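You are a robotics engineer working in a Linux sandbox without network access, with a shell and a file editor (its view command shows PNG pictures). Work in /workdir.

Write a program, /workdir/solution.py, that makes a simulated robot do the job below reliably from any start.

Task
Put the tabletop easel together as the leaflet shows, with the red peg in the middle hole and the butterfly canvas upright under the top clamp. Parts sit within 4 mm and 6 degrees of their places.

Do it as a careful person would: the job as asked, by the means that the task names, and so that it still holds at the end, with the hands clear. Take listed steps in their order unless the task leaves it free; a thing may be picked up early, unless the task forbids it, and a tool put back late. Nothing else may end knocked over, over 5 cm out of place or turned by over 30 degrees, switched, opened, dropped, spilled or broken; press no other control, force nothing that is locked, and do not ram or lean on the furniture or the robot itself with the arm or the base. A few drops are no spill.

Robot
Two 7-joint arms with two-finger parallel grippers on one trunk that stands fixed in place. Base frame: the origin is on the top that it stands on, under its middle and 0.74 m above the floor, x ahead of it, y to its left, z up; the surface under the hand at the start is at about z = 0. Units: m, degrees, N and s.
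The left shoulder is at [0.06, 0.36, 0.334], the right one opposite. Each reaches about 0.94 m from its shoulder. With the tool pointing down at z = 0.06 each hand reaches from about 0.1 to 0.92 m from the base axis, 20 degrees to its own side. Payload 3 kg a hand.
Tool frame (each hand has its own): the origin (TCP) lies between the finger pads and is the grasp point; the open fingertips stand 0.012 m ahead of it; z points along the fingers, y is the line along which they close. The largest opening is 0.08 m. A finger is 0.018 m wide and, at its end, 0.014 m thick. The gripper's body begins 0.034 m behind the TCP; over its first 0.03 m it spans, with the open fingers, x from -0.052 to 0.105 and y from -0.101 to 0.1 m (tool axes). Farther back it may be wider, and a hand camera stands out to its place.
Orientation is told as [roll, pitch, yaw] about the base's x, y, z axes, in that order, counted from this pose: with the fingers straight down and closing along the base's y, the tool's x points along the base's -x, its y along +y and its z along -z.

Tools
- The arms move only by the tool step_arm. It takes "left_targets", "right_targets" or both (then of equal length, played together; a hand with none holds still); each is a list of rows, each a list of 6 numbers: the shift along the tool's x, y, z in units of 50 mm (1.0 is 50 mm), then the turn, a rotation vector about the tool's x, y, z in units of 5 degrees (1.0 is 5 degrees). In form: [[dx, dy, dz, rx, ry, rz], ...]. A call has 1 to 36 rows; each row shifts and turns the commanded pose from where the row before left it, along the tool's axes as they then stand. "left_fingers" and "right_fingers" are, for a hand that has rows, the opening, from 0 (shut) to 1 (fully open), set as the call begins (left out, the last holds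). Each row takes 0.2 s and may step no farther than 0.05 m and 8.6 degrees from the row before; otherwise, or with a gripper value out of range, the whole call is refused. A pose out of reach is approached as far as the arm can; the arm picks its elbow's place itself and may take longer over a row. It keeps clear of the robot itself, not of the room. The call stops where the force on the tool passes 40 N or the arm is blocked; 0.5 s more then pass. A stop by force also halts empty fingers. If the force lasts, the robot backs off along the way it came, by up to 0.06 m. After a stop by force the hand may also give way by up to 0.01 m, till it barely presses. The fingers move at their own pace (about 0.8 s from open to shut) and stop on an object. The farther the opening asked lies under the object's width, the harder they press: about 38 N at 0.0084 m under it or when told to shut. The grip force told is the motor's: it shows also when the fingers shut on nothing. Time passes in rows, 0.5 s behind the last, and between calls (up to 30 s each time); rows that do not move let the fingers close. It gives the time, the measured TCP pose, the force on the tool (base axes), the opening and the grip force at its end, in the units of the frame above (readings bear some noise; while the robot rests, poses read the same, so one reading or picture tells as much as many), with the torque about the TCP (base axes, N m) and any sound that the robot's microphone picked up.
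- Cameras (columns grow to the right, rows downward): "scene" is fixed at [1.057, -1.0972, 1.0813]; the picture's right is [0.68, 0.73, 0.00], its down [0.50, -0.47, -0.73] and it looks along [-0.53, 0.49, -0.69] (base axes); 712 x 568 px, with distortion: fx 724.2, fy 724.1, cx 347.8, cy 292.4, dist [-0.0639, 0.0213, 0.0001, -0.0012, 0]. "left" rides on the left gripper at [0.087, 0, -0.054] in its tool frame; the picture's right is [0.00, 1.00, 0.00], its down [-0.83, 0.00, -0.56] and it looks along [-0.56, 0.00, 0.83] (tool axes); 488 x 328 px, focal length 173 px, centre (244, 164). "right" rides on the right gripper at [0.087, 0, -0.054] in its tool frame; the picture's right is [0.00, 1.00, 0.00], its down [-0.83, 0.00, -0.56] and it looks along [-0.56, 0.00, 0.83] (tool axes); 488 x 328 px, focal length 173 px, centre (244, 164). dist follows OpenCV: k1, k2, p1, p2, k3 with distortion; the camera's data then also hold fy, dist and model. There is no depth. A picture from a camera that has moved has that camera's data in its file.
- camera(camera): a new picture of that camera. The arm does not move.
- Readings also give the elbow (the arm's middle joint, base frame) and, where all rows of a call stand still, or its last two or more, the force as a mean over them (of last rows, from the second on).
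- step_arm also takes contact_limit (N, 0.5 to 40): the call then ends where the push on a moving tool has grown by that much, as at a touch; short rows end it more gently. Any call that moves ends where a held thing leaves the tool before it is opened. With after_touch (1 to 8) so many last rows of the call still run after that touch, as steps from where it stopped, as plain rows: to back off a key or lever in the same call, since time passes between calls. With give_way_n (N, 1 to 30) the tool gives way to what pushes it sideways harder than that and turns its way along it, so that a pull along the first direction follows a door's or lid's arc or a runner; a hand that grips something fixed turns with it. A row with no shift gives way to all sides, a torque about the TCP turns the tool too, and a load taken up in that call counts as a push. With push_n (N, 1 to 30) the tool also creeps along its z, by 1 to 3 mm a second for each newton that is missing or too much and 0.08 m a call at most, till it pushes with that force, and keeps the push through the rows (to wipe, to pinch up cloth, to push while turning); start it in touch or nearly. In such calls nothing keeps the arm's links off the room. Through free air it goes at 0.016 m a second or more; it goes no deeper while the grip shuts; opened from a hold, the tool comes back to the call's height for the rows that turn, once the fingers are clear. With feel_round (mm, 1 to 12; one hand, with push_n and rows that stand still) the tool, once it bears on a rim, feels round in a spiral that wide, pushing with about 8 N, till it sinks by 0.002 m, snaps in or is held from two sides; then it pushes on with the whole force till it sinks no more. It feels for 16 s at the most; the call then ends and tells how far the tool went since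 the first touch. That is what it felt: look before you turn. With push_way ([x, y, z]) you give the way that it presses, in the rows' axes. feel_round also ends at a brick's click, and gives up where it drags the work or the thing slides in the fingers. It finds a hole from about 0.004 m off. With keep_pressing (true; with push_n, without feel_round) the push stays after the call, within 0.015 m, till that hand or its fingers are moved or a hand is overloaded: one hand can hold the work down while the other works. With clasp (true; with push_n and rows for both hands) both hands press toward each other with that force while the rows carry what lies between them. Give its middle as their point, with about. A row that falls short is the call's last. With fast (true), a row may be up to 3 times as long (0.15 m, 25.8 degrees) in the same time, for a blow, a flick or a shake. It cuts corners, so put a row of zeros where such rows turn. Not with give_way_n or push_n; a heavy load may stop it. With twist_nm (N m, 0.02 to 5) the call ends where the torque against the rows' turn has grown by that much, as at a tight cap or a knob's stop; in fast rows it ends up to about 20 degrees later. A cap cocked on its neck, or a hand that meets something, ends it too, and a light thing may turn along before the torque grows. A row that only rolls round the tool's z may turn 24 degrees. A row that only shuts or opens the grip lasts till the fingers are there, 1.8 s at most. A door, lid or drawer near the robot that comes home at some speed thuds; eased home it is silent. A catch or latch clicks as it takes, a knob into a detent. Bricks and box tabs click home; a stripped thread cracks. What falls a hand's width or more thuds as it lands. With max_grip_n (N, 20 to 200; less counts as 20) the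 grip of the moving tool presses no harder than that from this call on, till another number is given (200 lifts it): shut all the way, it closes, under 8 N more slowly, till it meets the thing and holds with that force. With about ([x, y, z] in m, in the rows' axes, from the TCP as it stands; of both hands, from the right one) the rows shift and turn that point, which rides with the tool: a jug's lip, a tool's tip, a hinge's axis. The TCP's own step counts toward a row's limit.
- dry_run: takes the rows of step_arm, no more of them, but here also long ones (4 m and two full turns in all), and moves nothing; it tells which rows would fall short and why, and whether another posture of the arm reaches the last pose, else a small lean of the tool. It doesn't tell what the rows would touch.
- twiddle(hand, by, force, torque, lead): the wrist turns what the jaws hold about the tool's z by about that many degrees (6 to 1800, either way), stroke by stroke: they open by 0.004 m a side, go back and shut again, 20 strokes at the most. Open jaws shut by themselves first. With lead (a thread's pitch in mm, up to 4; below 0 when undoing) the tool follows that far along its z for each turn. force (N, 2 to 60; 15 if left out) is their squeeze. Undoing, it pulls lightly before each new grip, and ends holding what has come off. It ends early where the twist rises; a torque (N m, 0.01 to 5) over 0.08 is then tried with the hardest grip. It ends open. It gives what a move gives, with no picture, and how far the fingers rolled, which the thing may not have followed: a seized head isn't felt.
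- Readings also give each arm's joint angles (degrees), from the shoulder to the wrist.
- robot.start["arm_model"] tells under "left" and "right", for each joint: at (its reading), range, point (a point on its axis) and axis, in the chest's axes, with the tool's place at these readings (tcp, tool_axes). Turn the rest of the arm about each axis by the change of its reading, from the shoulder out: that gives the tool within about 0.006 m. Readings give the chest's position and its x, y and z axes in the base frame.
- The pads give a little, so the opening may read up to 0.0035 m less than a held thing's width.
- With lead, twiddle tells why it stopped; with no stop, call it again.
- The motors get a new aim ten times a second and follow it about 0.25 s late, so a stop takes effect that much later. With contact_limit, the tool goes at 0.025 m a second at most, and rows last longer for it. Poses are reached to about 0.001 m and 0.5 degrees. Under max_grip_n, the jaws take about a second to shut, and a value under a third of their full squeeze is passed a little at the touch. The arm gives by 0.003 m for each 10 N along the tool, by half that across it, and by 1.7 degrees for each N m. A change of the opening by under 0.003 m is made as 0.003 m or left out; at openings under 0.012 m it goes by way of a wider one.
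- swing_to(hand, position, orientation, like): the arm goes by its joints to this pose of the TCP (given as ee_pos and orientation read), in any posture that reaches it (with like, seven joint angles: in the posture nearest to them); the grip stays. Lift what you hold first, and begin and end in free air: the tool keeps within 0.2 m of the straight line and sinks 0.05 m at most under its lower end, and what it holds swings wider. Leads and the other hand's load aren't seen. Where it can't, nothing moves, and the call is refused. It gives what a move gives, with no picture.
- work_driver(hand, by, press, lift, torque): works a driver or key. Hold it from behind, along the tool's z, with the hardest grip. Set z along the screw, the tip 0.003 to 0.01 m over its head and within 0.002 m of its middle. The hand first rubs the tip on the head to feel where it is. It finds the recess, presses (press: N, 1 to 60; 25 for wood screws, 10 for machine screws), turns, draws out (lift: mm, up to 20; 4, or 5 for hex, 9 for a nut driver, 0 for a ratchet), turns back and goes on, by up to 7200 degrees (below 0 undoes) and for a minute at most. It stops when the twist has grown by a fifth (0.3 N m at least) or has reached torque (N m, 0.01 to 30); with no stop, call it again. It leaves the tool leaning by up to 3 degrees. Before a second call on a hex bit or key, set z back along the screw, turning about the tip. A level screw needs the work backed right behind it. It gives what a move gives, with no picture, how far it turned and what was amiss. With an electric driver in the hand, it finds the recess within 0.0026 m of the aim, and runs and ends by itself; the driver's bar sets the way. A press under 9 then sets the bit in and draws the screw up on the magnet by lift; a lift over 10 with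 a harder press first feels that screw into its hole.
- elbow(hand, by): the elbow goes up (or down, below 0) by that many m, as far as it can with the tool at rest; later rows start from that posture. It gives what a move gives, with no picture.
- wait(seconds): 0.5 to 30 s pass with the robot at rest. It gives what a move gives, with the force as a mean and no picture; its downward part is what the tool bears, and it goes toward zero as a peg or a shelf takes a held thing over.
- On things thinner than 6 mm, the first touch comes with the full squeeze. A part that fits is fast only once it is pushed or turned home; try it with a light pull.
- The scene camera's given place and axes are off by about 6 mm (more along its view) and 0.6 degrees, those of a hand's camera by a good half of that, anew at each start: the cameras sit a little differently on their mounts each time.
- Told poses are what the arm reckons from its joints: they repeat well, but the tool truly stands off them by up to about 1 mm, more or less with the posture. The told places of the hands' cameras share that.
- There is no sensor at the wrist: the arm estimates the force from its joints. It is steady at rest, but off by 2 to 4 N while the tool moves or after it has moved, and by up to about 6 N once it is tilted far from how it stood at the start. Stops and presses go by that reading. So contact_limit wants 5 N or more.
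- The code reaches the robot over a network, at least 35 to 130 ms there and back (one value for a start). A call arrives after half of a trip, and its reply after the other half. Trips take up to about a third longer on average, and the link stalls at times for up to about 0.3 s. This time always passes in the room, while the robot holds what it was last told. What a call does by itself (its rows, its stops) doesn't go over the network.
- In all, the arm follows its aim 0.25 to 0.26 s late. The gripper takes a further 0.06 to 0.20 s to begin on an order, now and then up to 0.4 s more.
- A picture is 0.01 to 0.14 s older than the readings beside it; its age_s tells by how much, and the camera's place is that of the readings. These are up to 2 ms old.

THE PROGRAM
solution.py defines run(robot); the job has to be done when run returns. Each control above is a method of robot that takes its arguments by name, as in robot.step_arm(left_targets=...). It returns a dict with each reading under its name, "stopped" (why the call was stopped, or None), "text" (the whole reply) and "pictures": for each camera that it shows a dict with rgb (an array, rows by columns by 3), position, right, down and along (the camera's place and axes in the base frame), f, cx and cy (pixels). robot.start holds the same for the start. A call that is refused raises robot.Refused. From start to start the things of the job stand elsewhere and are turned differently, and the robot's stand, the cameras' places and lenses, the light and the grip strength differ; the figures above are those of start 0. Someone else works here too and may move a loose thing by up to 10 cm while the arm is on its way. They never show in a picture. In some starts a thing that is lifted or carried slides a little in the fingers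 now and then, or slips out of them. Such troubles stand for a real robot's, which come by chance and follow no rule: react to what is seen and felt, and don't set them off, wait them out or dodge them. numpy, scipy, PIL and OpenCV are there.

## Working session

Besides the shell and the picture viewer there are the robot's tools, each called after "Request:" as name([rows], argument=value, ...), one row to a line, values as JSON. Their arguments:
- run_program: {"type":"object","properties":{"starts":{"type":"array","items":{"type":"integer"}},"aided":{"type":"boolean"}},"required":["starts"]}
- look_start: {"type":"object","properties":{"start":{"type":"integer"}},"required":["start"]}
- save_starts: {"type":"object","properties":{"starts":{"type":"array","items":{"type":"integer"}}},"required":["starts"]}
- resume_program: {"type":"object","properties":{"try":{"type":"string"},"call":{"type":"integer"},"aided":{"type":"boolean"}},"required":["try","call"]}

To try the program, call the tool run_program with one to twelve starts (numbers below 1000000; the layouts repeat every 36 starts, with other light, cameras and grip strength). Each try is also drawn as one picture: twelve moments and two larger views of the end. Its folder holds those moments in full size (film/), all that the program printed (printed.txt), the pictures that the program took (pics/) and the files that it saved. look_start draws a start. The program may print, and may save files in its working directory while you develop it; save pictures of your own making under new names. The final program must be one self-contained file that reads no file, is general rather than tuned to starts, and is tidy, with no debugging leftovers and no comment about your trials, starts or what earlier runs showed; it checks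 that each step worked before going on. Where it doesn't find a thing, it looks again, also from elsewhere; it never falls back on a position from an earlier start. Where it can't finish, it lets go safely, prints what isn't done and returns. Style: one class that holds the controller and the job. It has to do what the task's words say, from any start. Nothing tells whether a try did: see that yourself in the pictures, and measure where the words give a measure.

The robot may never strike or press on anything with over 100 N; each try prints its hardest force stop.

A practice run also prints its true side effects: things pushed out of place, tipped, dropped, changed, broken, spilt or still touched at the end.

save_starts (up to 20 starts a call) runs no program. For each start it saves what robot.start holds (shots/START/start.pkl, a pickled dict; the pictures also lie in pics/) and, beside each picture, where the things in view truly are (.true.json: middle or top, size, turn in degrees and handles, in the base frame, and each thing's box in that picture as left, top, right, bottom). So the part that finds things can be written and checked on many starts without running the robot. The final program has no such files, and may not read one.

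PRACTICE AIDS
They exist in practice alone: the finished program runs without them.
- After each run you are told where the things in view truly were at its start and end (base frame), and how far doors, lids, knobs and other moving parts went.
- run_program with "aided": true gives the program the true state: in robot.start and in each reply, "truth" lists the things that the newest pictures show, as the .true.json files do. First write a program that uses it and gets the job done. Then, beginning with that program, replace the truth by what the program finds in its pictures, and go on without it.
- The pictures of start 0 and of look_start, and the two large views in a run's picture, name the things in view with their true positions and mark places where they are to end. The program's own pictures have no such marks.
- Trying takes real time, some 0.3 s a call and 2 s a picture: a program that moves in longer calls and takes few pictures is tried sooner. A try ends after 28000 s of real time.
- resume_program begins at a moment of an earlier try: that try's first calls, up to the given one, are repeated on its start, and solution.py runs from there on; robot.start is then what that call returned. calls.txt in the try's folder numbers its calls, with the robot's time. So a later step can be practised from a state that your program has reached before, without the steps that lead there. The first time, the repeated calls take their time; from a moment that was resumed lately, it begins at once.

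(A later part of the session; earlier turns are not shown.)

```bash
cd /workdir && sed -n 420,830p dev/core.py
```

```text
        spin, length = unit[:, :3, :3].transpose(0, 2, 1), norm(eye - points, axis=1)
        start, way = points @ spin + unit[:, None, :3, 3], (eye - points) / length[:, None] @ spin + 1e-12
        enter, leave = ((-np.sign(way) - start) / way).max(2), ((np.sign(way) - start) / way).min(2)
        return (np.minimum(leave, length) - np.maximum(enter, 0) > 0.4).any(0)

    def look(self):
        picture = self.robot.camera(camera='right')['pictures']['right']
        hand = np.r_[HAND, self.fingers(self.opening - 2, self.opening + 4)]
        return {'image': cv2.GaussianBlur(picture['rgb'].astype(np.float32), (0, 0), 0.6), 'tool': self.tool,
                'f': picture['f'], 'centre': np.array([picture['cx'], picture['cy']]) - 0.5,
                'hand': self.tool @ move(1.5, 0, 1.5) @ hand}

    def project(self, view, points):
        """Pixels, places in the camera's frame, and which points are in the picture."""
        local = apply(inv(view['tool'] @ self.mount), points)
        pixels = local[:, :2] / np.maximum(local[:, 2:], 1) * view['f'] + view['centre']
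        return pixels, local, (local[:, 2] > 20) & (np.abs(pixels - view['centre']) < view['centre'] - 4).all(1)

    @staticmethod
    def colours(view, pixels):
        return cv2.remap(view['image'], pixels.astype(np.float32), None, cv2.INTER_LINEAR, borderMode=cv2.BORDER_REPLICATE)

    def visible(self, view, name, pose, boxes):
        edges, eye = self.edges[name], (view['tool'] @ self.mount)[:3, 3]
        points, normals = apply(pose, edges[:, 0]), edges[:, 1:] @ pose[:3, :3].T
        facing = np.einsum('nij,nj->ni', normals, eye - points) > 0
        sharp = ((normals[:, 0] * normals[:, 1]).sum(1) < 0.5) & (name != 'peg')
        _, local, inside = self.project(view, points)
        stride = 1 if name == 'peg' else np.clip(local[:, 2] // 120, 1, 3)
        keep = inside & facing.any(1) & (sharp | ~facing.all(1)) & (np.arange(len(points)) % stride == 0)
        keep[keep] = ~self.hidden(np.r_[boxes, view['hand']], (points + 0.25 * normals.sum(1))[keep], eye)
        return edges[keep]

    def match(self, view, name, pose, edges, reach):
        """For each edge point the nearest clear edge in the picture: its pixel, its outward normal and a weight."""
        points = apply(pose, edges[:, 0])
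        pixels = self.project(view, points)[0]
        along = self.project(view, points + np.cross(edges[:, 1], edges[:, 2]) @ pose[:3, :3].T)[0] - pixels
        along /= norm(along, axis=1, keepdims=True) + 1e-9
        across, steps = along[:, ::-1] * (1, -1), np.arange(-reach - 1, reach + 1.1, 0.5)
        outward = self.project(view, points + (edges[:, 1] + edges[:, 2]) @ pose[:3, :3].T)[0] - pixels
        across *= np.where((across * outward).sum(1, keepdims=True) < 0, -1, 1)
        line = pixels[:, None] + steps[:, None] * across[:, None]
        profile = sum(self.colours(view, line + k * along[:, None]) for k in (-1, 0, 1)) / 3
        contrast = 200 * norm(profile[:, 3:-1] - profile[:, 1:-3], axis=2) / (profile[:, 2:-2].mean(2) + 60)
        slope = norm(profile[:, 2:] ** 1.5 - profile[:, :-2] ** 1.5, axis=2)
        left, middle, right, steps = slope[:, :-2], slope[:, 1:-1], slope[:, 2:], steps[2:-2]
        merit = ((middle >= left) & (middle > right)) * np.minimum(contrast, 25) * np.exp(-1.4 * (steps / reach) ** 2)
        if name == 'peg':
            # The glossy head mirrors things, so on it only a step from red to another colour counts.
            red = profile @ (1, -2, 1) / (profile.sum(2) + 20)
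            merit *= (edges[:, :1, 1] > 0) | (red[:, 4:] < np.minimum(red[:, :-4] - 0.03, 0.15))
        pick = np.arange(len(points)), merit.argmax(1)
        shift = steps[pick[1]] + 0.25 * (left - right)[pick] / np.minimum((left - 2 * middle + right)[pick], -1e-6)
        weight = np.clip((contrast[pick] - 4) / 12, 0, 1) * (merit[pick] > 0)
        return pixels + (shift * (weight > 0))[:, None] * across, across, weight

    def fit(self, views, groups, reaches=(6, 4, 2.5, 1.5), calibrate=False):
        """Fits things to the edges in the pictures, and with calibrate also the camera's seat on the hand.

        A group moves as one: it is a dict of guessed poses, a frame, and its slack in that frame.
        Returns the poses and their support, the share of the visible edges that the pictures bear out.
        """
        poses = {name: pose for group in groups for name, pose in group[0].items()}
        slack = np.concatenate([group[2] for group in groups] + [(4, 4, 8, 1, 1, 1) if calibrate else [1e-4] * 6])
        state, mount = np.zeros(len(slack)), self.mount
        for reach in reaches:
            boxes = np.concatenate([pose @ SHAPES[name] for name, pose in {**self.poses, **poses}.items()
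                                    if name not in ('board', 'table') or name in poses])
            pairs = []
            for k, (members, frame, _) in enumerate(groups):
                for name, view in itertools.product(members, views):
                    edges = self.visible(view, name, poses[name], boxes)
                    if len(edges):
                        pairs.append((slice(6 * k, 6 * k + 6), frame, name, view, edges[:, 0],
                                      *self.match(view, name, poses[name], edges, reach)))
            for _ in range(3):
                matrix, vector = np.diag(slack ** -2.0), -state / slack ** 2
                for own, frame, name, view, points, found, across, weight in pairs:
                    pixels, local, _ = self.project(view, apply(poses[name], points))
                    error = ((found - pixels) * across).sum(1)
                    pull = np.c_[across, -(across * local[:, :2]).sum(1) / local[:, 2]] * view['f'] / local[:, 2:]
                    to_frame = inv(frame) @ view['tool'] @ self.mount
                    push, lever = pull @ to_frame[:3, :3].T, apply(to_frame, local) - state[own][:3]
                    jacobian = np.zeros((len(points), len(state)))
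                    jacobian[:, own] = np.c_[push, np.radians(np.cross(lever, push))]
                    jacobian[:, -6:] = -np.c_[pull, np.radians(np.cross(local, pull))]
                    trust = weight / (1 + (4 * error / reach) ** 2)
                    # Blur makes a thing look a little fatter or thinner; that must not count as distance.
                    swell = trust @ jacobian / (trust.sum() + 1) * ((name, self.held) != ('peg', 'peg'))
                    matrix += jacobian.T @ (trust[:, None] * (jacobian - swell))
                    vector += (jacobian - swell).T @ (trust * error)
                state += np.linalg.solve(matrix, vector)
                if calibrate:
                    self.mount = mount @ twist(state[-6:])
                for k, (members, frame, _) in enumerate(groups):
                    for name, pose in members.items():
                        poses[name] = frame @ twist(state[6 * k:6 * k + 6]) @ inv(frame) @ pose
        borne, count = 0, 10
        for _, _, name, view, points, found, across, weight in pairs:
            error = ((found - self.project(view, apply(poses[name], points))[0]) * across).sum(1)
            error -= np.clip(weight @ error / (weight.sum() + 5), -1, 1)
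            # Edges that run in a rare direction count for more, as they alone tell a shift along the others.
            rarity = (((across @ across[::len(across) // 100 + 1].T) ** 8).mean(1) + 0.002) ** -0.5
            borne += len(points) * np.average(weight * np.exp(-0.5 * (error / 0.6) ** 2), weights=rarity)
            count += len(points)
        return poses, borne / count

    def refit(self, views, members, frame, slack, shifts):
        """The best fit of a group from guesses that are shifted in its frame."""
        groups = [({name: guess @ inv(frame) @ pose for name, pose in members.items()}, guess, slack)
                  for guess in (frame @ twist(shift) for shift in shifts)]
        return max((self.fit(views, [group]) for group in groups), key=lambda option: option[1])

    @staticmethod
    def lying(name, pose, give=0):
        """The group for a thing that lies on the table, with at least so much give in its height and tilt."""
        height, tilt = {'ledge': (4, 8), 'clamp': (4, 8), 'canvas': (2, 2), 'peg': (0.3, 0.2)}.get(name, (1, 0.2))
        tilt = tilt if name == 'peg' else max(tilt, give / 2)
        return {name: pose}, move(*apply(pose, MIDDLES[name])), (10, 10, max(height, give), tilt, tilt, 8)

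    def neighbours(self, name):
        """The boxes of the table and of the other parts that are known to lie on it."""
        return np.concatenate([pose @ SHAPES[other] for other, pose in self.poses.items()
                               if other not in [name, 'board', 'leaflet'] + self.built[1:]])

    def sweep(self, views, name, rest, area, count, cell=2.5):
        """The places and headings in the area where the outline of a thing's top fits the pictures best."""
        points, normals = apply(rest, self.edges[name][:, 0]), self.edges[name][:, 1:] @ rest[:3, :3].T
        rim = (normals[:, :, 2].min(1) < 0.01) & (normals[:, :, 2].max(1) > 0.01)
        rim &= points[:, 2] < 1 if name == 'leaflet' else ~self.hidden(rest @ SHAPES[name], points + 0.25 * normals.sum(1), 1e4 * Z)
        pick = np.flatnonzero(rim)[::rim.sum() // 90 + 1]
        points, inward = points[pick], np.angle(-normals[pick].sum(1) @ (1, 1j, 0))
        # Wood may look lighter or darker than the table: with its angle doubled, an edge counts the same either way.
        fold = 1 if name in TINTS else 2
        levels, pad = np.round(points[:, 2] / 4) * 4, int(norm(points[:, :2], axis=1).max() / cell) + 2
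        xs, ys = (np.arange(area[i] - pad * cell, area[i + 1] + pad * cell, cell) for i in (0, 2))
        floor, slopes = np.stack(np.meshgrid(xs, ys, [0], indexing='ij'), -1).reshape(-1, 3), {}
        taken = self.hidden(self.neighbours(name), floor, 1e5 * Z).reshape(len(xs), -1)
        free = 1 - cv2.dilate(taken.astype(np.uint8), np.ones((3, 3)))
        for level in np.unique(levels):
            total = seen = 0
            for view in views:
                pixels, local, inside = self.project(view, floor + level * Z)
                image = self.colours(view, pixels.reshape(len(xs), -1, 2)) @ np.float32(TINTS.get(name, WOOD)).T
                slope = np.array(np.gradient(np.atleast_3d(cv2.GaussianBlur(image, (0, 0), 0.8)), axis=(0, 1)))
                weight = (inside & (pixels[:, 1] < 280)) * (300 / np.maximum(norm(local, axis=1), 100)) ** 4
                weight = np.float32(weight).reshape(len(xs), -1, 1)
                total = total + weight * slope / (norm(slope, axis=(0, 3))[..., None] + 6)
                seen = seen + weight
            slope = (total[0] + 1j * total[1]) / (seen + 0.05)
            slope = free * (slope ** fold).sum(2) / (norm(slope, axis=2) + 1e-6) ** (fold - 1)
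            slopes[level] = [cv2.GaussianBlur(np.float32(part), (0, 0), 0.8) for part in (slope.real, slope.imag)]
        rows, columns, found = len(xs) - 2 * pad, len(ys) - 2 * pad, []
        for yaw in np.arange(0, 360, np.clip(200 / pad, 2.5, 15)):
            spin, score = turn('z', yaw)[:2, :2].T, np.zeros((rows, columns), np.float32)
            cells = np.round(points[:, :2] @ spin / cell).astype(int) + pad
            for (i, j), normal, level in zip(cells, np.complex64(np.exp(1j * fold * (inward + np.radians(yaw)))), levels):
                for share, slope in zip((normal.real, normal.imag), slopes[level]):
                    score += share * slope[i:i + rows, j:j + columns]
            for _ in range(2):
                i, j = np.unravel_index(score.argmax(), score.shape)
                found.append((score[i, j], xs[i + pad], ys[j + pad], yaw))
                score[max(i - 6, 0):i + 7, max(j - 6, 0):j + 7] = -1e3
        best, half = [], 45 if name in TWINS else 180
        for _, x, y, yaw in sorted(found, reverse=True):
            if all(np.hypot(x - u, y - v) > 12 or abs((yaw - w + half) % (2 * half) - half) > 25 for u, v, w in best):
                best.append((x, y, yaw))
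                if len(best) == count:
                    break
        return [move(x, y) @ turn('z', yaw) @ rest for x, y, yaw in best]

    def marks(self, views, name, pose):
        """From 0 to 1, how well the colours fit: the mast's dark holes, or the upright butterfly's spots and wings."""
        if name not in ('mast', 'canvas'):
            return 1.0
        shares = []
        for view in views:
            eye = apply(inv(pose), (view['tool'] @ self.mount)[:3, 3])
            if name == 'mast':
                points = [(0, 8 * np.sign(eye[1]), z + beside) for beside in (0, 12) for z in HOLES]
            else:
                points = [(side * x, -8.5, z) for x, z in ((23.5, 81), (32.5, 90), (30, 56)) for side in (-1, 1)]
            pixels, _, inside = self.project(view, apply(pose, points))
            red, green, blue = self.colours(view, pixels[None])[0].T
            if inside.all() and name == 'mast':
                shares.append(np.mean(red[:3] < 0.7 * red[3:]))
            elif inside.all() and eye[1] < -0.2 * norm(eye):
                shares.append(np.mean([red[:2] > 1.4 * blue[:2], blue[2:4] > 1.15 * green[2:4],
                                       green[4:] > np.maximum(1.2 * red, 0.87 * blue)[4:]]))
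        return max(shares, default=0.4 if name == 'canvas' else 0.0)

    def falls(self, name):
        """The poses in which a fallen part may rest, at a height between the table's and the board's."""
        poses = [turn('xy', spin) @ inv(move(*MIDDLES[name])) for spin in FALLS[name]]
        return [move(z=3 - apply(pose, self.edges[name][:, 0])[:, 2].min()) @ pose for pose in poses]

    def search(self, views, name, rests, area=TABLE_TOP, give=0):
        """Finds a part in its berth or in an area, resting in one of these ways, and tells whether it did."""
        def rated(poses, support):
            free = self.gaps(poses[name] @ SHAPES[name], self.neighbours(name)).min() > -5
            return max(((free * support * (0.6 + 0.4 * self.marks(views, name, twin)), twin)
                        for twin in poses[name] @ TWINS.get(name, [move()])), key=lambda option: option[0])

        guesses = [self.poses.pop(name)] if name in self.poses else []
        if not views:
            return False
        guesses += [guess for rest in rests for guess in self.sweep(views, name, rest, area, 6)]
        if name in BERTHS:
            guesses += [self.poses['board'] @ turn('z', spin) @ BERTHS[name] @ RESTS[name] for spin in (0, 180)]
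        options = sorted((rated(*self.fit(views, [self.lying(name, guess, give)], (4, 3, 2, 1.5))) for guess in guesses),
                         key=lambda option: -option[0])
        for _, pose in options[:4] if name in ('ledge', 'clamp') or give else ():
            members, frame, slack = self.lying(name, pose, give)
            tilts = [(0, 0, 0, tilt.real, tilt.imag, 0) for tilt in 1.25 * slack[3] * np.exp(2j * np.pi * np.arange(6) / 6)]
            options.append(rated(*self.refit(views, members, frame, slack, tilts)))
        support, pose = max(options, key=lambda option: option[0])
        self.probe(f'found {support:.2f}')
        self.poses.update({name: pose} if support > 0.4 else {})
        return support > 0.4

    def look_round(self, outlooks, rise=0):
        """A view from each outlook that can be reached, raised by at least so much and out of the way of things."""
        views = []
        for place, heading, pitch in outlooks:
            lowest = move(*place) @ turn('yz', (pitch, heading)) @ DOWN @ move(*-LENS)
            poses = np.array([move(z=height) @ lowest for height in range(rise, 200, 30)])
            for pose in poses[self.hand_gaps(poses, self.obstacles()) > 30][:1]:
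                try:
                    self.travel(pose)
                    views.append(self.look())
                except RuntimeError as trouble:
                    print(f'An outlook is left out: {trouble}.')
        return views

    def survey(self, rise):
        """Looks over the table from six sides, finds what is there and measures how the camera sits."""
        self.poses = {'table': move(1200)}
        views = self.look_round(OUTLOOKS, rise)
        if len(views) < 4:
            return False
        groups = [self.lying(name, self.sweep(views, name, RESTS[name], TABLE_TOP, 1)[0]) for name in ('board', 'foot')]
        self.poses.update(self.fit(views, groups, (8, 6, 4, 3, 2, 1.5), calibrate=True)[0])
        # Only the leaflet's lower edge is matched, which may be off lengthwise: so it is taken to be longer.
        self.poses['leaflet'] = self.sweep(views, 'leaflet', RESTS['leaflet'], TABLE_BACK, 1)[0] @ np.diag([1.7, 1, 1, 1])
        for name in ('canvas', 'mast', 'ledge', 'clamp', 'peg'):
            self.search(views, name, [RESTS[name]])
        groups = [self.lying(name, pose) for name, pose in self.poses.items() if name not in ('leaflet', 'table')]
        poses, support = self.fit(views, groups, (2, 1.5), calibrate=True)
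        self.poses.update(poses)
        self.probe(f'survey {support:.2f}')
        # The board's outline is the same both ways round, but the parts in their berths tell which it is.
        if sum(apply(inv(poses['board']) @ poses[name], MIDDLES[name]) @ BERTHS[name][:3, 3] for name in BERTHS if name in poses) < 0:
            self.poses['board'] = poses['board'] @ turn('z', 180)
        return support > 0.45

    # ---- Planning

    @staticmethod
    def grips(name):
        """Ways to hold a part: a cost, the tool's pose in the part's frame, and the width held."""
        if name == 'foot':
            return [(abs(tilt - 10) / 60, SOCKET @ pointing((0, 0, -17), -Z, ahead, tilt), 56 if ahead[1] else 40)
                    for ahead in (X, -X, Y, -Y) for tilt in (-30, -12, 0, 12, 30, 45)]
        if name == 'mast':
            return [(abs(tilt - 52) / 10 + abs(z - 276) / 20 + high / 3, pointing(z * Z + high * up, -up, -Z, tilt), 24 if up[1] else 16)
                    for up in (X, -X, Y, -Y) for z in (276, 280, 262) for tilt in (52, 45, 35) for high in (2, 7.5)]
        if name == 'peg':
            return [(abs(tilt + 20) / 5 + height - 8, pointing((0, -16, height), -Z, -Y, tilt), 17)
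                    for tilt in (-25, -20, -15) for height in (8, 9)]
        if name == 'ledge':
            return [(abs(tilt - 45) / 10 + abs(x - 62) / 10 + (z - 17) / 3, pointing((side * x, -19.9, z), -Z, -side * X, tilt), 32.2)
                    for side in (-1, 1) for x in (56, 62, 68, 74) for tilt in (45, 38, 30) for z in (17, 20)]
        if name == 'canvas':
            return [(abs(tilt - 42) / 10 + (18 - inset) / 8, pointing((side * (65 - inset), 0, 131 - inset), -Z, -side * X, tilt), 17)
                    for side in (-1, 1) for tilt in (50, 42, 34, 25) for inset in (18, 10)]
        return [(abs(tilt - 32) / 15 + (z - 17) / 3, pointing((0, -8.5, z) - back * ahead, -Z, ahead, tilt), 52 if ahead[1] else 55)
                for ahead in (X, -X, Y, -Y) for tilt in (42, 32, 20, 8) for back in (4, 12) for z in (17, 20)]

    def holds(self, name):
        """Ways to lift a part however it lies, told as the grips are."""
        found = []
        for (point, axis, width), into, side, tilt, back in itertools.product(HOLDS[name], (X, Y, Z, -X, -Y, -Z), (-1, 1), TILTS, (0, 6, 11)):
            if not axis @ into and into @ self.poses[name][2, :3] < (0.3 if name == 'canvas' else -0.7):
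                grip = pointing(point, into, side * np.cross(axis, into), tilt) @ move(z=-back)
                if self.gaps(grip @ np.r_[self.fingers(width + 2, width + 22), HAND, WRIST], SHAPES[name]).min() > 0:
                    found.append((back / 6, grip, width))
        return found

    @staticmethod
    def backed(tool, distance):
        """The tool drawn back from a grip: upwards, or lengthwise where one finger is over the other."""
        return tool @ move(z=-distance) if abs(tool[2, 1]) > 0.8 else move(z=distance) @ tool

    def goals(self, name):
        """The ways in which a part may go in, each with a cost: the part's pose in place and, for the mast, its lean."""
        if name == 'foot':
            return [(0, move(self.poses['board'][0, 3] + 40, -690) @ turn('z', -170), None)]
        host, place = PLACES[name]
        goal = self.poses[host] @ place
        if name == 'mast':
            return [(cost, goal @ turn('z', spin), np.array([side, front])) for side in (-1, 1)
                    for cost, spin, front in ((0, 0, -1), (5, 180, 1))]
        if name == 'peg':
            return [(abs(roll) / 60, goal @ turn('y', roll), None) for roll in (-40, 40, -55, 55)]
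        return [(0, goal, None)]

    @staticmethod
    def leaning(goal, lean, angle, inset, depth):
        """The mast leaning both ways, with its low corner so far inside the socket's corner and below the rim."""
        return (goal @ move(*lean * (CORNER - inset), SOCKET_DEPTH - depth)
                @ twist((0, 0, 0, -lean[1] * angle, lean[0] * angle, 0)) @ move(*-lean * CORNER))

    def approach(self, name, goal, lean, grip):
        """A part's poses on its way home: in sight of its host, at the entry, and in place."""
        back = 20 * (self.misses % 2)
        if name == 'mast':
            entry = self.leaning(goal, lean, LEAN, 5, -8)
            return [move(*(goal @ grip)[:2, 2] * -(60 + back), 25) @ entry, entry, goal]
        if name == 'foot':
            offsets = (0, 0, 30), (0, 0, 30)
        elif name == 'peg':
            offsets = (0, -26, 0) - (65 + back) * grip[:3, 2], (0, -22, 0) - 25 * grip[:3, 2]
        elif name == 'canvas':
            offsets = (0, -45 - back, 25), (0, -1, 12)
        else:
            rise = MAST - PLACES[name][1][2, 3]
            offsets = (0, -90 - back, rise + 12), (0, 0, rise + 4)
        return [goal @ move(*offset) for offset in offsets] + [goal]

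    def tightness(self, tools, boxes, obstacles):
        """A cost that grows as the hand comes near things; the fingertips may come nearer than the rest."""
        gaps = self.gaps(np.array(tools)[:, None] @ np.r_[boxes, HAND, WRIST], obstacles).min(0)
        tips, rest = gaps[:len(boxes)].min(), gaps[len(boxes):].min()
        return np.inf if tips < -1.5 or rest < 1 else 3 / (tips + 2) + 6 / rest

    def plan_placing(self, name, grip, width):
        """The cheapest way to put a part in place with this grip: the cost, which goal, and the posture to begin in."""
        obstacles = self.obstacles(name)
        best = (np.inf, None, None)
        for index, (cost, goal, lean) in enumerate(self.goals(name)):
            tools = [pose @ grip for pose in self.approach(name, goal, lean, grip)]
            tools.append(tools[-1] @ move(z=-HOVER))
            between = tools[1] @ twist(untwist(inv(tools[1]) @ tools[2]) / 2)
            cost += self.tightness(tools + [between], self.fingers(width, width + 14), obstacles)
            if cost < best[0]:
                strain, posture = self.posture(tools, obstacles)
                best = min(best, (cost + strain, index, posture), key=lambda option: option[0])
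        return best

    def plan_parking(self, name, grip, width):
        """The cheapest way to set a part down on a free spot, as far as can be right way up: cost, tool pose and posture."""
        obstacles, options = self.obstacles(name), []
        load, fingers = inv(grip) @ SHAPES[name], self.fingers(width, width + 14)
        for spot, heading, tilt in itertools.product(SPOTS, range(0, 360, 45), TILTS):
            spot = apply(self.poses['board'], spot)
            tool = pointing(spot, -Z, turn('z', heading)[:3, 0], tilt)
            up, boxes = (tool @ inv(grip))[2, :3], tool @ np.r_[load, fingers, HAND, WRIST]
            if np.abs(up).max() > 0.99:
                tool[2, 3] += spot[2] + 4 - (boxes[:, 2, 3] - np.abs(boxes[:, 2, :3]).sum(1)).min()
                part = tool @ inv(grip)
                wrong = {'mast': abs(up[2]), 'peg': abs(up[1])}.get(name, 1 - up[2])
                cramped = max(420 - norm((spot - self.pivots[0])[:2]), 0)
                cost = 15 * wrong + apply(part, MIDDLES[name])[2] / 10 + cramped / 40 + self.random.uniform(0, 2)
                options.append((cost + self.tightness([tool], np.r_[load, fingers], obstacles), tool))
        for cost, tool in sorted(options, key=lambda option: option[0])[:12]:
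            strain, posture = self.posture([move(z=HOVER) @ tool, tool], obstacles)
            if cost + strain < np.inf:
                return cost + strain, tool, posture
        return np.inf, None, None

    def plan_pushing(self):
        """The best push towards the table's edge for the flat canvas: the tool's first pose, its way, and a posture.

        The open fingers both bear on one side, or take a corner between them. A long way is not gone at once.
        """
        canvas, best = self.poses['canvas'], (np.inf,)
        middle = apply(canvas, MIDDLES['canvas'])
        for along, side, tilt, high in itertools.product(range(-120, 1, 20), range(0, 360, 45), (0, 25, 43), (8.5, 13)):
            way, back = (apply(self.poses['table'], (-17, along, 0)) - middle) * (1, 1, 0), (canvas @ turn('y', side))[:3, 0]
            if way @ back < -0.9 * norm(way):
                touching = pointing(middle + 65 * back + high * Z, -Z, back * (1, 1, 0) / norm(back[:2]), tilt) @ move(x=9)
                shifts = np.array([move(*way * share) for share in np.linspace(-10 / norm(way), 1 if norm(way) < 60 else 0.75, 7)])
                tools, gaps = shifts @ touching, self.gaps(shifts @ canvas @ SHAPES['canvas'], self.obstacles('canvas', 'table'))
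                cost = self.tightness(tools, self.fingers(54, 54), self.obstacles('canvas')) + np.maximum(25 - gaps, 0).sum() / 20
                cost += abs(along + 60) / 60 + high / 4 + self.random.uniform(0, 1)
                if cost < best[0]:
                    strain, posture = self.posture([move(z=HOVER) @ tools[0], *tools[::2]], self.obstacles())
                    best = min(best, (cost + strain, tools[0], (tools[-1] - tools[0])[:3, 3], posture), key=lambda option: option[0])
        return best[1:]

    def plan_grasp(self, name, grips, plan_next):
        """The best of these grips for taking a part and going on with it: the grip, its width, the opening and a posture."""
        obstacles, options = self.obstacles(name), []
        for (cost, grip, width), spare in itertools.product(grips, (22, 12)):
            tools = [self.backed(self.poses[name] @ grip, distance) for distance in (HOVER, 40, 20, 8, 0)]
            cost += self.tightness(tools, self.fingers(width, width + spare), obstacles) + 10 / spare
            options.append((cost + self.random.uniform(0, 2) * max(self.fumbles - 1, 0), grip, width, width + spare, [tools[0], tools[-1]]))
        best = (np.inf,)
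        for cost, grip, width, opening, tools in sorted(options, key=lambda option: option[0]):
            if cost + 1 >= best[0]:
                break
            strain, posture = self.posture(tools, obstacles)
            if cost + strain < best[0]:
                cost += strain + plan_next(name, grip, width)[0]
                best = min(best, (cost, grip, width, opening, posture), key=lambda option: option[0])
        return best[1:]
```

```bash
cd /workdir && cat dev/job.py
```

```text
    # ---- Keeping track

    def find(self, name, rise=0):
        """Looks for a part from above, round the hand and then over the whole table, and takes a closer look at it."""
        def round_about(x, y, height, corners):
            return [((np.clip(x, 200 + height / 2, 480) + u * height, y + v * height, height), -200 * v, 15) for u, v in corners]

        self.jaws(80)
        for outlooks in (round_about(*self.tool[:2, 3], 330, ((-0.1, 0.33), (0.1, -0.33))), OUTLOOKS[3:], OUTLOOKS[:3], OUTLOOKS):
            if self.search(self.look_round(outlooks, rise), name, self.falls(name), give=12):
                x, y, z = apply(self.poses[name], MIDDLES[name])
                views = self.look_round(round_about(x, y, 200 + z, ((-0.3, -0.3), (0.3, -0.3), (0.3, 0.3), (-0.3, 0.3))), rise)
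                if self.search(views, name, self.falls(name), (x - 110, x + 110, y - 110, y + 110), 12):
                    return
        raise LookupError(f'the {name} is not to be found')

    def find_edge(self):
        """Measures where the table's front edge runs, somewhere beyond the board."""
        guess = move(apply(self.poses['board'], self.edges['board'][:, 0])[:, 0].max() + 30, -450)
        poses, support = self.refit(self.look_round(OUTLOOKS[1:5]), {'table': guess}, guess, (10, 0.01, 0.01, 0.01, 0.01, 1),
                                    [(x, 0, 0, 0, 0, 0) for x in range(0, 200, 8)])
        self.probe(f'edge {support:.2f}')
        if support < 0.1:
            raise RuntimeError("the table's edge is not to be seen")
        self.poses.update(poses)

    def flat(self, name):
        return name == 'canvas' and abs(self.poses[name][2, 1]) > 0.8

    def find_easel(self):
        """Looks for the foot from over the mast's height; what is built on it goes with it."""
        foot = self.poses['foot']
        self.find('foot', 130)
        self.poses.update({part: self.poses['foot'] @ inv(foot) @ self.poses[part] for part in self.built[1:]})
        self.easel_lost = False

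    def measure_load(self, view):
        """Measures how the held part sits in the fingers, where it may have slid or swung."""
        name, load = self.held, {self.held: self.tool @ self.in_hand}
        if name == 'peg':
            poses, support = self.fit([view], [(load, self.tool @ move(z=9), (0.8, 1.5, 3, 0.2, 2.5, 0.2))], (8, 5, 3, 2, 1.5))
        else:
            poses, support = self.fit([view], [(load, self.tool, (1, 1, 1, 0.5, 1, 0.5))], (4, 3, 2.5, 2, 1.5, 1.5))
        downs = -(self.pickup[0] @ inv(self.in_hand))[2, :3], -self.tool[2, :3]
        for fars, pitches in (((0, 5, 11), (0, -6, 6, -13, 13)), ((0, 8, 16, 23), range(-40, 41, 8))):
            shifts = {(far * x, 0, far * z, 0, pitch, 0) for far in fars for x, _, z in downs for pitch in pitches}
            slid, better = self.refit([view], load, self.tool, (3, 1, 3, 1, 6, 1), shifts)
            self.probe(f'load {support:.2f} {better:.2f}')
            if better > support + 0.12:
                poses, support = slid, better
            if support > 0.55:
                break
        self.probe(f'slid {untwist(inv(self.tool) @ poses[name] @ inv(self.in_hand))} {support:.2f}')
        if support < SEEN:
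            raise RuntimeError(f'the {name} has shifted in the fingers')
        self.poses.update(poses)
        self.in_hand = inv(self.tool) @ poses[name]

    def measure_easel(self, view):
        """Measures where the easel stands and how its mast leans, and tells whether it is still about there."""
        foot, slack = self.poses['foot'], (4, 4, 0.5, 0.1, 0.1, 2)
        level = move(*foot[:2, 3]) @ turn('z', np.degrees(np.arctan2(foot[1, 0], foot[0, 0])))
        easel = {part: level @ inv(foot) @ self.poses[part] for part in self.built}
        poses, support = self.fit([view], [(easel, level, slack)])
        if support < 0.6 or self.misses:
            shifts = [(x, y, 0, 0, 0, yaw) for x in (0, -7, 7) for y in (0, -7, 7, 14) for yaw in (0, -4, 4)]
            shifted, better = self.refit([view], easel, level, slack, shifts)
            if better > support + 0.06:
                poses, support = shifted, better
        self.easel_lost = support < SEEN + 0.07
        if not self.easel_lost:
            self.poses.update(poses)
            if 'mast' in easel:
                upper, socket = {part: poses[part] for part in self.built[1:]}, poses['foot'] @ SOCKET @ move(z=-20)
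                self.poses.update(self.fit([view], [(upper, socket, (0.1, 0.1, 0.1, 1, 1, 1))])[0])
        return not self.easel_lost

    def measure_part(self, view, name):
        """Looks for a part at its place: its pose, whether it is seen, and its error as a share of what is allowed."""
        host, place = PLACES[name]
        goal = self.poses[host] @ place
        slack = {'mast': (0.3, 0.3, 0.5, 1, 1, 1), 'peg': (0.5, 3, 0.5, 1, 0.1, 1),
                 'canvas': (4, 2, 0.5, 1, 0.3, 1.5)}.get(name, (0.5, 0.5, 2, 1, 1, 1))
        poses, support = self.fit([view], [({name: goal}, goal, slack)])
        off = inv(goal) @ poses[name]
        error = max(norm(apply(off, MIDDLES[name]) - MIDDLES[name]) / 4, norm(untwist(off)[3:]) / 6)
        self.probe(f'misplacement {name} {error:.2f} {support:.2f}')
        return poses[name], support > SEEN, error

    def front_views(self):
        """Views of the whole easel from in front of it, taken one by one as they are wanted."""
        for side in (-110, 0):
            x, y, _ = self.poses['foot'][:3, :3] @ (side, -230, 0)
            yield from self.look_round([(self.poses['foot'][:3, 3] + (x, y, 330), np.degrees(np.arctan2(-y, -x)), -15)])

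    # ---- The job

    def pick_up(self, name):
        """Takes a part so that it can go into its place. If it lies badly for that, things are rearranged first."""
        for _ in range(8):
            self.target = name
            for part in STEPS[len(self.built):]:
                if part not in self.poses:
                    self.find(part)
            if self.flat(name):
                self.find_edge()
            plan = self.plan_grasp(name, self.grips(name), self.plan_placing)
            if plan:
                return self.take(name, *plan)
            if not self.rearrange(name):
                break
        raise RuntimeError(f'the {name} lies where it cannot be gripped')

    def rearrange(self, name):
        """Sets a part down better or, if it cannot be lifted, moves its nearest neighbour out of the way."""
        gaps = {part: self.gaps(self.poses[name] @ SHAPES[name], self.poses[part] @ SHAPES[part]).min()
                for part in STEPS[len(self.built):]}
        for part in sorted((part for part in gaps if gaps[part] < 80), key=gaps.get):
            plan = self.plan_grasp(part, self.holds(part), self.plan_parking)
            if plan:
                self.take(part, *plan)
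                self.park(part)
                return True
            if part == name and self.flat(name) and self.push_out():
                return True
        return False

    def push_out(self):
        """Pushes the flat canvas towards the table's edge, where a corner that stands out can be gripped."""
        plan = self.plan_pushing()
        if not plan:
            return False
        start, way, posture = plan
        self.jaws(54)
        self.travel(move(z=HOVER) @ start, posture)
        if not self.slide(start, 4, touch=7):
            self.slide(move(*way) @ start, 4, touch=10)
        self.poses['canvas'] = move(*(self.aim - start)[:2, 3]) @ self.poses['canvas']
        self.slide(move(z=HOVER) @ self.aim)
        self.find('canvas')
        return True

    def park(self, name):
        cost, tool, posture = self.plan_parking(name, inv(self.in_hand), self.held_width)
        if np.isinf(cost):
            return self.put_back()
        self.travel(move(z=25) @ tool, posture)
        self.set_down(35)
        self.find(name)

    def take(self, name, grip, width, opening, posture):
        """Grips a part and lifts it, looking again on the way down in case it has been moved."""
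        self.target = name
        self.jaws(opening)
        self.travel(self.backed(self.poses[name] @ grip, HOVER), posture)
        views, group = [], self.lying(name, self.poses[name], 2)
        for distance in (25, 0, None):
            views.append(self.look())
            poses = self.fit(views, [group], (6, 4, 2.5, 1.5, 1.5))[0]
            shift = norm(apply(poses[name], MIDDLES[name]) - apply(self.poses[name], MIDDLES[name]))
            if self.fit(views[-1:], [(poses, group[1], [0.2] * 6)], (1.5,))[1] < SEEN or shift > (4 if views[1:] else 8):
                raise RuntimeError(f'the {name} is not where it was')
            self.poses.update(poses)
            if distance is not None and self.slide(self.backed(self.poses[name] @ grip, distance), 4, touch=7):
                raise RuntimeError(f'the fingers met something on their way to the {name}')
        self.pickup = self.poses[name], posture
        off = untwist(inv(self.poses[name] @ grip) @ self.tool) * (1, 0, 1, 0, 1, 0)
        self.close_on(name, width, inv(grip @ twist(off)))
        if self.slide(move(z=20 if name == 'foot' else HOVER) @ self.aim, 10):
            raise RuntimeError(f'the {name} does not come free')

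    def close_on(self, name, width, in_hand):
        self.jaws(0)
        if not -4.5 < self.opening - width < 2.5:
            raise RuntimeError(f'the fingers did not close on the {name}')
        self.held, self.held_width, self.in_hand = name, self.opening, in_hand

    def let_go(self, retreat):
        if self.held:
            self.poses[self.held], self.held = self.tool @ self.in_hand, None
        self.jaws(self.opening + 14)
        self.slide(retreat, 10)

    def withdraw(self):
        """Opens the empty hand and draws it away from whatever it may touch."""
        self.let_go(self.backed(self.aim, np.clip(250 - self.aim[2, 3], 0, HOVER)))

    def set_down(self, depth):
        """Lowers the hand by so much or until its load bears, and lets go."""
        goal = move(z=-depth) @ self.aim
        if self.slide(goal, 2, touch=5):
            self.slide(goal, 2, touch=8)
        self.let_go(self.backed(self.aim, HOVER))

    def put_back(self):
        tool, posture = self.pickup[0] @ inv(self.in_hand), self.pickup[1]
        self.travel(move(z=HOVER) @ tool, posture)
        self.slide(move(z=20) @ tool, 4, touch=8)
        self.set_down(self.aim[2, 3] - tool[2, 3] + 1.5)

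    def carry(self, pose, step, touch=None, about=(0, 0, 0)):
        """Moves the held part to a pose, and tells whether it was stopped."""
        return self.slide(pose @ inv(self.in_hand), step, touch, apply(self.in_hand, about))

    def held_point(self, frame, point=(0, 0, 0)):
        """Where a point of the held part is in a frame."""
        return apply(inv(frame) @ self.tool @ self.in_hand, point)

    def lower(self, goal, stages, seat=3.5):
        """Lowers the held part along its axis, each stage to a height over the goal, and tells how high it ends.

        A touch within the seat ends it. Higher up a light touch may be only friction, so it tries again a little harder.
        """
        for height, step in stages:
            for touch in (5, 7, 10):
                stopped = self.carry(goal @ move(z=height), step, touch)
                self.probe(f'lower {height} {self.held_point(goal)} {stopped}')
                if not stopped or self.held_point(goal)[2] < seat:
                    break
            if stopped:
                break
        return self.held_point(goal)[2]

    def tip_in(self, goal, lean):
        """Sets the leaning mast's low corner into the socket, draws it into the socket's corner and rights it there."""
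        corner, inset = (*lean * CORNER, 0), (6, 7.5, 4)[self.misses % 3]
        self.carry(self.leaning(goal, lean, LEAN, inset, 10), 1.5, 5)
        depth = SOCKET_DEPTH - self.held_point(goal, corner)[2] - 0.3
        self.probe(f'depth {depth:.1f}')
        # The arm gives as the corner is held back, which would lift it over the rim: so it is aimed deeper.
        self.carry(self.leaning(goal, lean, LEAN, inset - 9, depth + 2.5), 1.5)
        self.carry(self.leaning(goal, lean, 0, inset - 9, depth + 0.5), 8, about=corner)
        height = SOCKET_DEPTH - depth - 10
        return (self.lower(self.leaning(goal, lean, 0, inset - 8, SOCKET_DEPTH), [(height, 1.5)]) < height + 3
                and abs(self.lower(self.leaning(goal, lean, 0, inset - 6.5, SOCKET_DEPTH), [(8, 4), (-9, 1.5)], 6)) < 6)

    def plug_in(self, goal):
        """Pushes the peg in. The easel gives way to a peg that misses the hole, so it has to be seen to stay put."""
        mast = self.poses['mast']
        self.poses.update(self.fit([self.look()], [({'mast': mast}, goal, (1, 0.1, 1.5, 0.1, 0.1, 0.1))], (2.5, 2, 1.5, 1.5))[0])
        spiral = 0.5 * np.sqrt(self.misses) * np.exp(2.4j * self.misses)
        goal = self.poses['mast'] @ move(spiral.imag, 0, 0.6 - spiral.real) @ inv(mast) @ goal
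        easel = {part: self.poses[part] for part in self.built}
        self.carry(goal @ move(y=-25), 4)
        for short in (13, 1):
            self.carry(goal @ move(y=-short), 1.5)
            poses, support = self.fit([self.look()], [(easel, goal, (1.5, 1.5, 1.5, 1, 1, 1))], (4, 2.5, 1.5))
            tip = self.held_point(poses['mast'] @ PLACES['peg'][1], (0, 20, 0))
            self.probe(f'tip {tip} {support:.2f}')
            if support < 0.42 or tip[1] < 20 - short - 3:
                return False
        return True

    def bring(self, name):
        """Carries the held part into sight of its place and measures both: the goal, the lean and the entry."""
        cost, index, posture = self.plan_placing(name, inv(self.in_hand), self.held_width)
        if np.isinf(cost):
            raise RuntimeError(f'the {name} cannot reach its place as it is held')
        self.travel(self.approach(name, *self.goals(name)[index][1:], inv(self.in_hand))[0] @ inv(self.in_hand), posture)
        if self.built:
            view = self.look()
            self.measure_load(view)
            if not self.measure_easel(view):
                raise RuntimeError('the easel is not where it was')
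        _, goal, lean = self.goals(name)[index]
        return goal, lean, self.approach(name, goal, lean, inv(self.in_hand))[1]

    def stand_foot(self):
        """Stands the foot where the arm can reach all round it."""
        goal = self.bring('foot')[0]
        self.lower(goal, [(-4, 1.5)])
        self.let_go(self.aim @ move(z=-HOVER))
        poses, support = self.fit([self.look()], [({'foot': goal}, goal, (3, 3, 0.5, 0.2, 0.2, 2))])
        if support < SEEN:
            raise RuntimeError('the foot does not stand where it was put')
        self.poses.update(poses)

    def put(self, name):
        """Brings the held part to its place. It lets go only once the part is felt or seen to be home."""
        goal, lean, entry = self.bring(name)
        if self.carry(entry, 10, 8):
            raise RuntimeError(f'the {name} met something on its way')
        if name == 'mast':
            seated = self.tip_in(goal, lean)
        elif name == 'peg':
            seated = self.plug_in(goal)
        else:
            stages = [] if name == 'canvas' else [((inv(goal) @ entry)[2, 3] - 12, 1.5), (5, 5)]
            seated = -7.5 < self.lower(goal, stages + [(-10, 1.5)]) < 4.5
        if not (seated and self.release(name, goal)):
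            axis = -goal[:3, 1] if name == 'peg' else goal[:3, 2]
            self.slide(move(*axis * (axis @ (entry - self.tool @ self.in_hand)[:3, 3] + 5)) @ self.aim, 4)
            raise RuntimeError(f'the {name} did not go into its place')

    def release(self, name, goal):
        """Lets go and looks whether the part sits in its place. If it sits badly, it takes hold of it again."""
        host, place = PLACES[name]
        tool, posture, width, spin = self.aim, self.joints, self.held_width, inv(self.poses[host] @ place) @ goal
        self.let_go(tool @ move(z=-HOVER))
        self.poses[name] = goal
        for view in itertools.chain([self.look()], self.front_views()):
            self.measure_easel(view)
            pose, seen, error = self.measure_part(view, name)
            if seen and error < 0.8:
                self.poses[name] = pose if name in ('mast', 'canvas') else self.poses[host] @ place
                return True
        if not seen:
            raise RuntimeError(f'the {name} did not stay in its place')
        self.travel(tool @ move(z=-HOVER), posture)
        self.slide(tool, 4, touch=7)
        self.close_on(name, width, inv(self.tool) @ pose @ spin)
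        return False

    def build(self, name):
        """Does one step of the leaflet, making good whatever goes wrong on the way."""
        self.target, self.misses, self.fumbles = name, 0, 0
        for _ in range(TRIES):
            try:
                if self.held and (self.held != name or self.misses % 2 == 0):
                    self.put_back()
                if not self.held:
                    if self.fumbles:
                        self.withdraw()
                    if self.easel_lost:
                        self.find_easel()
                    self.pick_up(name)
                if name == 'foot':
                    self.stand_foot()
                else:
                    self.put(name)
                self.built.append(name)
                return
            except RuntimeError as trouble:
                print(f'Setback: {trouble}.')
                self.probe('entry')
                if self.held:
                    self.misses += 1
                else:
                    self.fumbles += 1
                    self.poses.pop(self.target, None)
        raise RuntimeError(f'the {name} would not go into its place')

    def inspect(self):
        """Steps back and looks at the finished easel: the parts that are not seen to be in their places."""
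        doubtful = STEPS[1:]
        for view in self.front_views():
            self.measure_easel(view)
            verdicts = {name: self.measure_part(view, name) for name in doubtful}
            doubtful = [name for name, (_, seen, error) in verdicts.items() if not seen or error > 1]
            if not doubtful:
                break
        return doubtful

    def probe(self, text):
        pass

    def prepare(self):
        if not self.swing('left', move(550, 170, 550) @ DOWN, (22, 0, 0, 85, 0, 95, 22)):
            raise RuntimeError('the left arm cannot make way')
        if not any(self.survey(rise) for rise in (0, 40, 80)):
            raise LookupError('the board and the foot are not to be found')

    def give_up(self):
        """Puts down what the hand holds, where it came from or else straight below, and takes the hand away."""
        for way in (self.put_back, lambda: self.set_down(self.tool[2, 3])):
            with contextlib.suppress(RuntimeError):
                if self.held:
                    way()
        with contextlib.suppress(RuntimeError):
            self.withdraw()

    def run(self):
        try:
            self.prepare()
            for name in STEPS[len(self.built):]:
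                self.build(name)
        except (RuntimeError, LookupError) as trouble:
            self.give_up()
            print(f'Stopped: {trouble}. Not in place: {", ".join(STEPS[len(self.built):])}.')
            return
        doubtful = self.inspect()
        print(f'Put together, but not seen to be in place: {", ".join(doubtful)}.' if doubtful else 'The easel is put together.')


def run(robot):
    Easel(robot).run()
```

```bash
cd /workdir && cat dev/log.py dev/dry.py dev/t51.py dev/ed.py
```

```text
import pickle, time, traceback, sys, copy
np.set_printoptions(suppress=True, linewidth=200, precision=1)
STATE = ('poses', 'built', 'held', 'in_hand', 'held_width', 'mount', 'aim', 'pickup', 'misses', 'fumbles', 'easel_lost', 'target')
class Proxy:
    def __init__(s, robot, start): s._r, s.start, s.n, s.last = robot, start, 0, start
    def __getattr__(s, k):
        f = getattr(s._r, k)
        if k == 'Refused': return f
        def g(**a):
            s.n += 1; s.last = f(**a); return s.last
        return g
class Logged(Easel):
    def __init__(s, robot):
        s.L = []; s.notes = []; s.snaps = {}; s.reply = robot.start; s.stage = 'start'; s.t0 = time.process_time()
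        super().__init__(robot)
    def note(s, *a):
        s.notes.append(f'[{s.robot.n} {s.stage}] ' + ' '.join(map(str, a)))
    def read(s, reply):
        s.reply = reply; super().read(reply)
        if reply.get('stopped'): s.note('STOP', reply['stopped'][:110].replace('stopped in ', '').replace('(right hand)', ''), reply['right_wrist_force'], 'w', round(s.opening, 1), reply['right_finger_force'], 'at', s.tool[:3, 3].round(), 't', reply['clock'])
        t = reply.get('text', '')
        for line in t.split('\n'):
            if 'sound' in line.lower() or 'heard' in line.lower(): s.note('SOUND', line)
    def look(s):
        v = super().look(); got = s.robot.last
        v['id'] = len(s.L)
        s.L.append(dict(pic=got['pictures']['right'], truth=got.get('truth'), stage=s.stage, tool=s.tool, opening=s.opening, mount=s.mount, before=dict(s.poses), held=s.held, in_hand=s.in_hand, built=list(s.built), call=s.robot.n,
                        read={k: x for k, x in s.reply.items() if k not in ('pictures', 'arm_model', 'truth')}))
        return v
    def fit(s, views, groups, *a, **k):
        poses, sup = super().fit(views, groups, *a, **k)
        if s.stage != 'survey' and not s.stage.startswith('search') and not s.stage.startswith('measure_load') and not s.quiet:
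            s.L[views[-1]['id']].setdefault('after', {}).update(poses)
            s.note('fit v', [v['id'] for v in views], f'{sup:.2f}', *['+'.join(g[0]) + f' {untwist(inv(g[1]) @ poses[n] @ inv(g[0][n]) @ g[1])}' for g in groups for n in list(g[0])[:1]])
        return poses, sup
    quiet = False
    def refit(s, views, members, frame, *a, **k):
        s.quiet = True; poses, sup = super().refit(views, members, frame, *a, **k); s.quiet = False; n = list(members)[0]
        if not s.stage.startswith('measure_load'):
            s.L[views[-1]['id']].setdefault('after', {}).update(poses)
            s.note('refit v', [v['id'] for v in views], f'{sup:.2f}', '+'.join(members), untwist(inv(frame) @ poses[n] @ inv(members[n]) @ frame))
        return poses, sup
    def slide(s, goal, *a, **k):
        r = super().slide(goal, *a, **k)
        s.note('slide', 'err', untwist(inv(s.aim) @ s.tool), 'F', s.reply['right_wrist_force'], 'w', round(s.opening, 1), 'q', s.joints.round().astype(int), 'STOPPED' if r else '')
        return r
    def swing(s, hand, pose, posture):
        r = super().swing(hand, pose, posture)
        if not r: s.note('REFUSED', s.joints.round(), np.round(posture))
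        elif hand == 'right' and np.abs(s.joints - posture).max() > 15: s.note('swing off', np.round(posture), s.joints.round())
        return r
    def route(s, a, b, obs):
        t = time.process_time(); r = super().route(a, b, obs)
        if len(r) > 2: s.note('route', s.held, np.round(s.rate(r, obs), 2).tolist(), s.forward(r)[0][:, :3, 3].round().astype(int).tolist(), round(time.process_time() - t, 1))
        return r
    def probe(s, text):
        s.note('PROBE', text)
        if text == 'entry': s.look()
    def plan_grasp(s, name, *a):
        t = time.process_time(); r = super().plan_grasp(name, *a); s.note('grip', a[1].__name__, *([untwist(r[0]).round(), r[1], r[2], r[3].round()] if r else []), round(time.process_time() - t)); return r
    def rel(s):
        return {n: untwist(inv(s.poses[h] @ P) @ s.poses[n]) for n, (h, P) in PLACES.items() if n in s.built and n in s.poses and h in s.poses}
def _wrap(m):
    def f(s, *a, **k):
        old, s.stage = s.stage, m + (' ' + a[0] if a and isinstance(a[0], str) else '')
        if m in ('pick_up', 'put', 'find', 'inspect', 'stand_foot'):
            s.snaps[s.robot.n] = copy.deepcopy({k: getattr(s, k) for k in STATE if hasattr(s, k)}); s.note('BEGIN')
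        try: return getattr(Easel, m)(s, *a, **k)
        except (RuntimeError, LookupError) as e:
            if not hasattr(e, 'seen'): e.seen = 1; s.note('TROUBLE', e)
            raise
        finally:
            if m == 'measure_load' and s.held: s.L[-1].setdefault('after', {})[s.held] = s.poses[s.held]
            if m == 'survey': s.note('mount', untwist(s.mount).round(2))
            s.stage = old
    if hasattr(Easel, m): setattr(Logged, m, f)
for _m in ('survey', 'find', 'search', 'take', 'put', 'measure_load', 'release', 'inspect', 'stand_foot', 'put_back', 'pick_up', 'park', 'push_out'): _wrap(_m)
def run(robot):
    if RESUME:
        D = pickle.load(open(f'/workdir/runs/{RESUME[0]}/log.pkl', 'rb'))
        E = Logged(Proxy(robot, D['start'])); E.robot.n = RESUME[1]
        E.read(robot.start); E.__dict__.update(D['snaps'][RESUME[1]]); E.prepare = lambda: None; E.poses.setdefault('table', move(1200))
    else:
        E = Logged(Proxy(robot, robot.start))
    try: E.run()
    except Exception: print(traceback.format_exc()[-600:])
    finally:
        pickle.dump(dict(L=E.L, poses=E.poses, mount=E.mount, snaps=E.snaps, start=E.robot.start), open('log.pkl', 'wb'))
        open('notes.txt', 'w').write('\n'.join(E.notes) + '\n')
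        print('built', len(E.built), 'cpu', round(time.process_time() - E.t0))
"""Dry run of the whole job with a kinematic stand-in."""
from show import *
from multiprocessing import Pool
import io,contextlib
ALL=pickle.load(open('dev/all36.pkl','rb')); START=pickle.load(open('runs/020_start52/log.pkl','rb'))['start']
def make(s):
    E=Easel(Fake(START)); E.poses=dict(ALL[s]); edge=E.poses['table']; E.poses['table']=move(1200); E.out=[]; E.stray={}
    def advance(a,q):
        if E.held:
            T=E.forward(np.linspace(E.joints,q,12))[0]@E.in_hand; x=(T@(*MIDDLES[E.held],1))[:,0].max()
            E.stray[E.held]=min(E.stray.get(E.held,999),edge[0,3]-x)
        E.tool=E.aim=E.forward(q[None])[0][0]; E.joints=np.array(q)
    route=E.route; E.R=[]
    def rt(a,b,o):
        t=time.process_time(); r=route(a,b,o)
        if len(r)>2:
            P=np.concatenate([E.between(u,v,4) for u,v in zip(r,r[1:])]); T=E.forward(P)[0]
            z=np.median((T@E.in_hand@(*MIDDLES[E.held],1))[:,2]) if E.held else 0
            E.R.append((E.held or 'none',z,len(P),E.rate(r,o)[1],time.process_time()-t))
        return r
    E.route=rt; E.advance=advance
    def slide(goal,step=20,touch=None,about=0,push=None):
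        if touch and E.held in ('mast','ledge','canvas','clamp') and E.built and E.held==STEPS[len(E.built)]:
            g=E.goals(E.held)[0][1]; p=(inv(g)@goal@E.in_hand)[:3,3]; h=p[2]
            if -12<h<-3 and norm(p[:2])<9: goal=move(*-h*g[:3,2])@goal; E.tool=E.aim=goal; return True
        if touch==10 and not E.held: w=(goal-E.aim)[:3,3]; E.true['canvas']=move(*w*(1-10/norm(w)))@E.poses['canvas']
        q,ok=E.inverse(goal,E.joints[None])
        if not ok[0]: E.out.append(f'REACH{goal[:3,3].round()}{E.held}')
        E.joints=q[0]; E.tool=E.aim=goal
    take=E.take
    def tk(n,g,w,*a): E.w=w; take(n,g,w,*a)
    def jaws(o): E.opening=o or E.w
    park=E.park; E.true={}
    def pk(n):
        park(n); T=move(z=-50)@E.aim@E.in_hand; up=T[2,:3]; k=np.abs(up).argmax(); u=np.eye(3)[k]*np.sign(up[k])
        R=Rotation.align_vectors([Z],[T[:3,:3]@u])[0].as_matrix(); m=apply(T,MIDDLES[n]); T=T.copy(); T[:3,:3]=R@T[:3,:3]; T[:3,3]+=m-apply(T,MIDDLES[n])
        T[2,3]+=3-apply(T,E.edges[n][:,0])[:,2].min(); E.true[n]=T; E.out.append(f'park {n} {up.round().astype(int)}@{(inv(E.poses["board"])@T@(*MIDDLES[n],1))[:2].round()}')
    def find(n,rise=0): E.poses[n]=E.true[n]
    def fe(): E.poses['table']=edge; E.out.append('push')
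    E.slide,E.take,E.jaws,E.prepare,E.park,E.find,E.find_edge=slide,tk,jaws,lambda:None,pk,find,fe
    E.look=lambda:{}; E.fit=lambda v,g,*a,**k:({n:p for x in g for n,p in x[0].items()},0.7)
    return E
def job(s):
    if ALL[s] is None: return ''
    E=make(s); t=time.process_time(); f=io.StringIO()
    with contextlib.redirect_stdout(f): E.run()
    txt=f.getvalue().replace('The easel is put together.\n','')[:150]
    return f"{s} {E.out or ''}{txt}".replace(', ',',') if E.out or txt else '',E.R,E.stray
if __name__=='__main__':
    res=[r for r in Pool(2).map(job,[int(a) for a in sys.argv[1:]] or sorted(ALL)) if r]; print(' | '.join(r[0] for r in res if r[0]))
    for n in ('none',)+STEPS:
        a=np.array([x[1:] for r in res for x in r[1] if x[0]==n]).reshape(-1,4)*(1,1,100,1)
        if len(a): print(n,len(a),'z,len,lack%,cpu med',np.median(a,0),'max',a.max(0),'edge',np.percentile([r[2].get(n,0) for r in res],(0,50)))
from dry import *
for s in (40,48):
    E=make(s); rt=E.route
    def r2(a,b,o):
        r=rt(a,b,o)
        if E.held in ('canvas','peg','ledge'):
            P=np.concatenate([r[:1]]+[E.between(u,v,4) for u,v in zip(r,r[1:])]); T=E.forward(P)[0]; M=(T@E.in_hand@(*MIDDLES[E.held],1))[:,:3]
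            k=np.linspace(0,len(P)-1,8).astype(int); print(E.held,M[k].round().astype(int).tolist(),E.hand_gaps(T[k],o).round().astype(int),(E.arm_gaps(P[k],o)+20).round().astype(int))
        return r
    E.route=r2; E.run()
class F:
    def __init__(s,p): s.p=p; s.c=open(p).read()
    def rep(s,a,b):
        assert a in s.c, a
        s.c=s.c.replace(a,b); return s
    def cut(s,a,b,new):
        i=s.c.index(a); j=s.c.index(b,i) if b else len(s.c); s.c=s.c[:i]+new+s.c[j:]; return s
    def save(s): open(s.p,'w').write(s.c)
```

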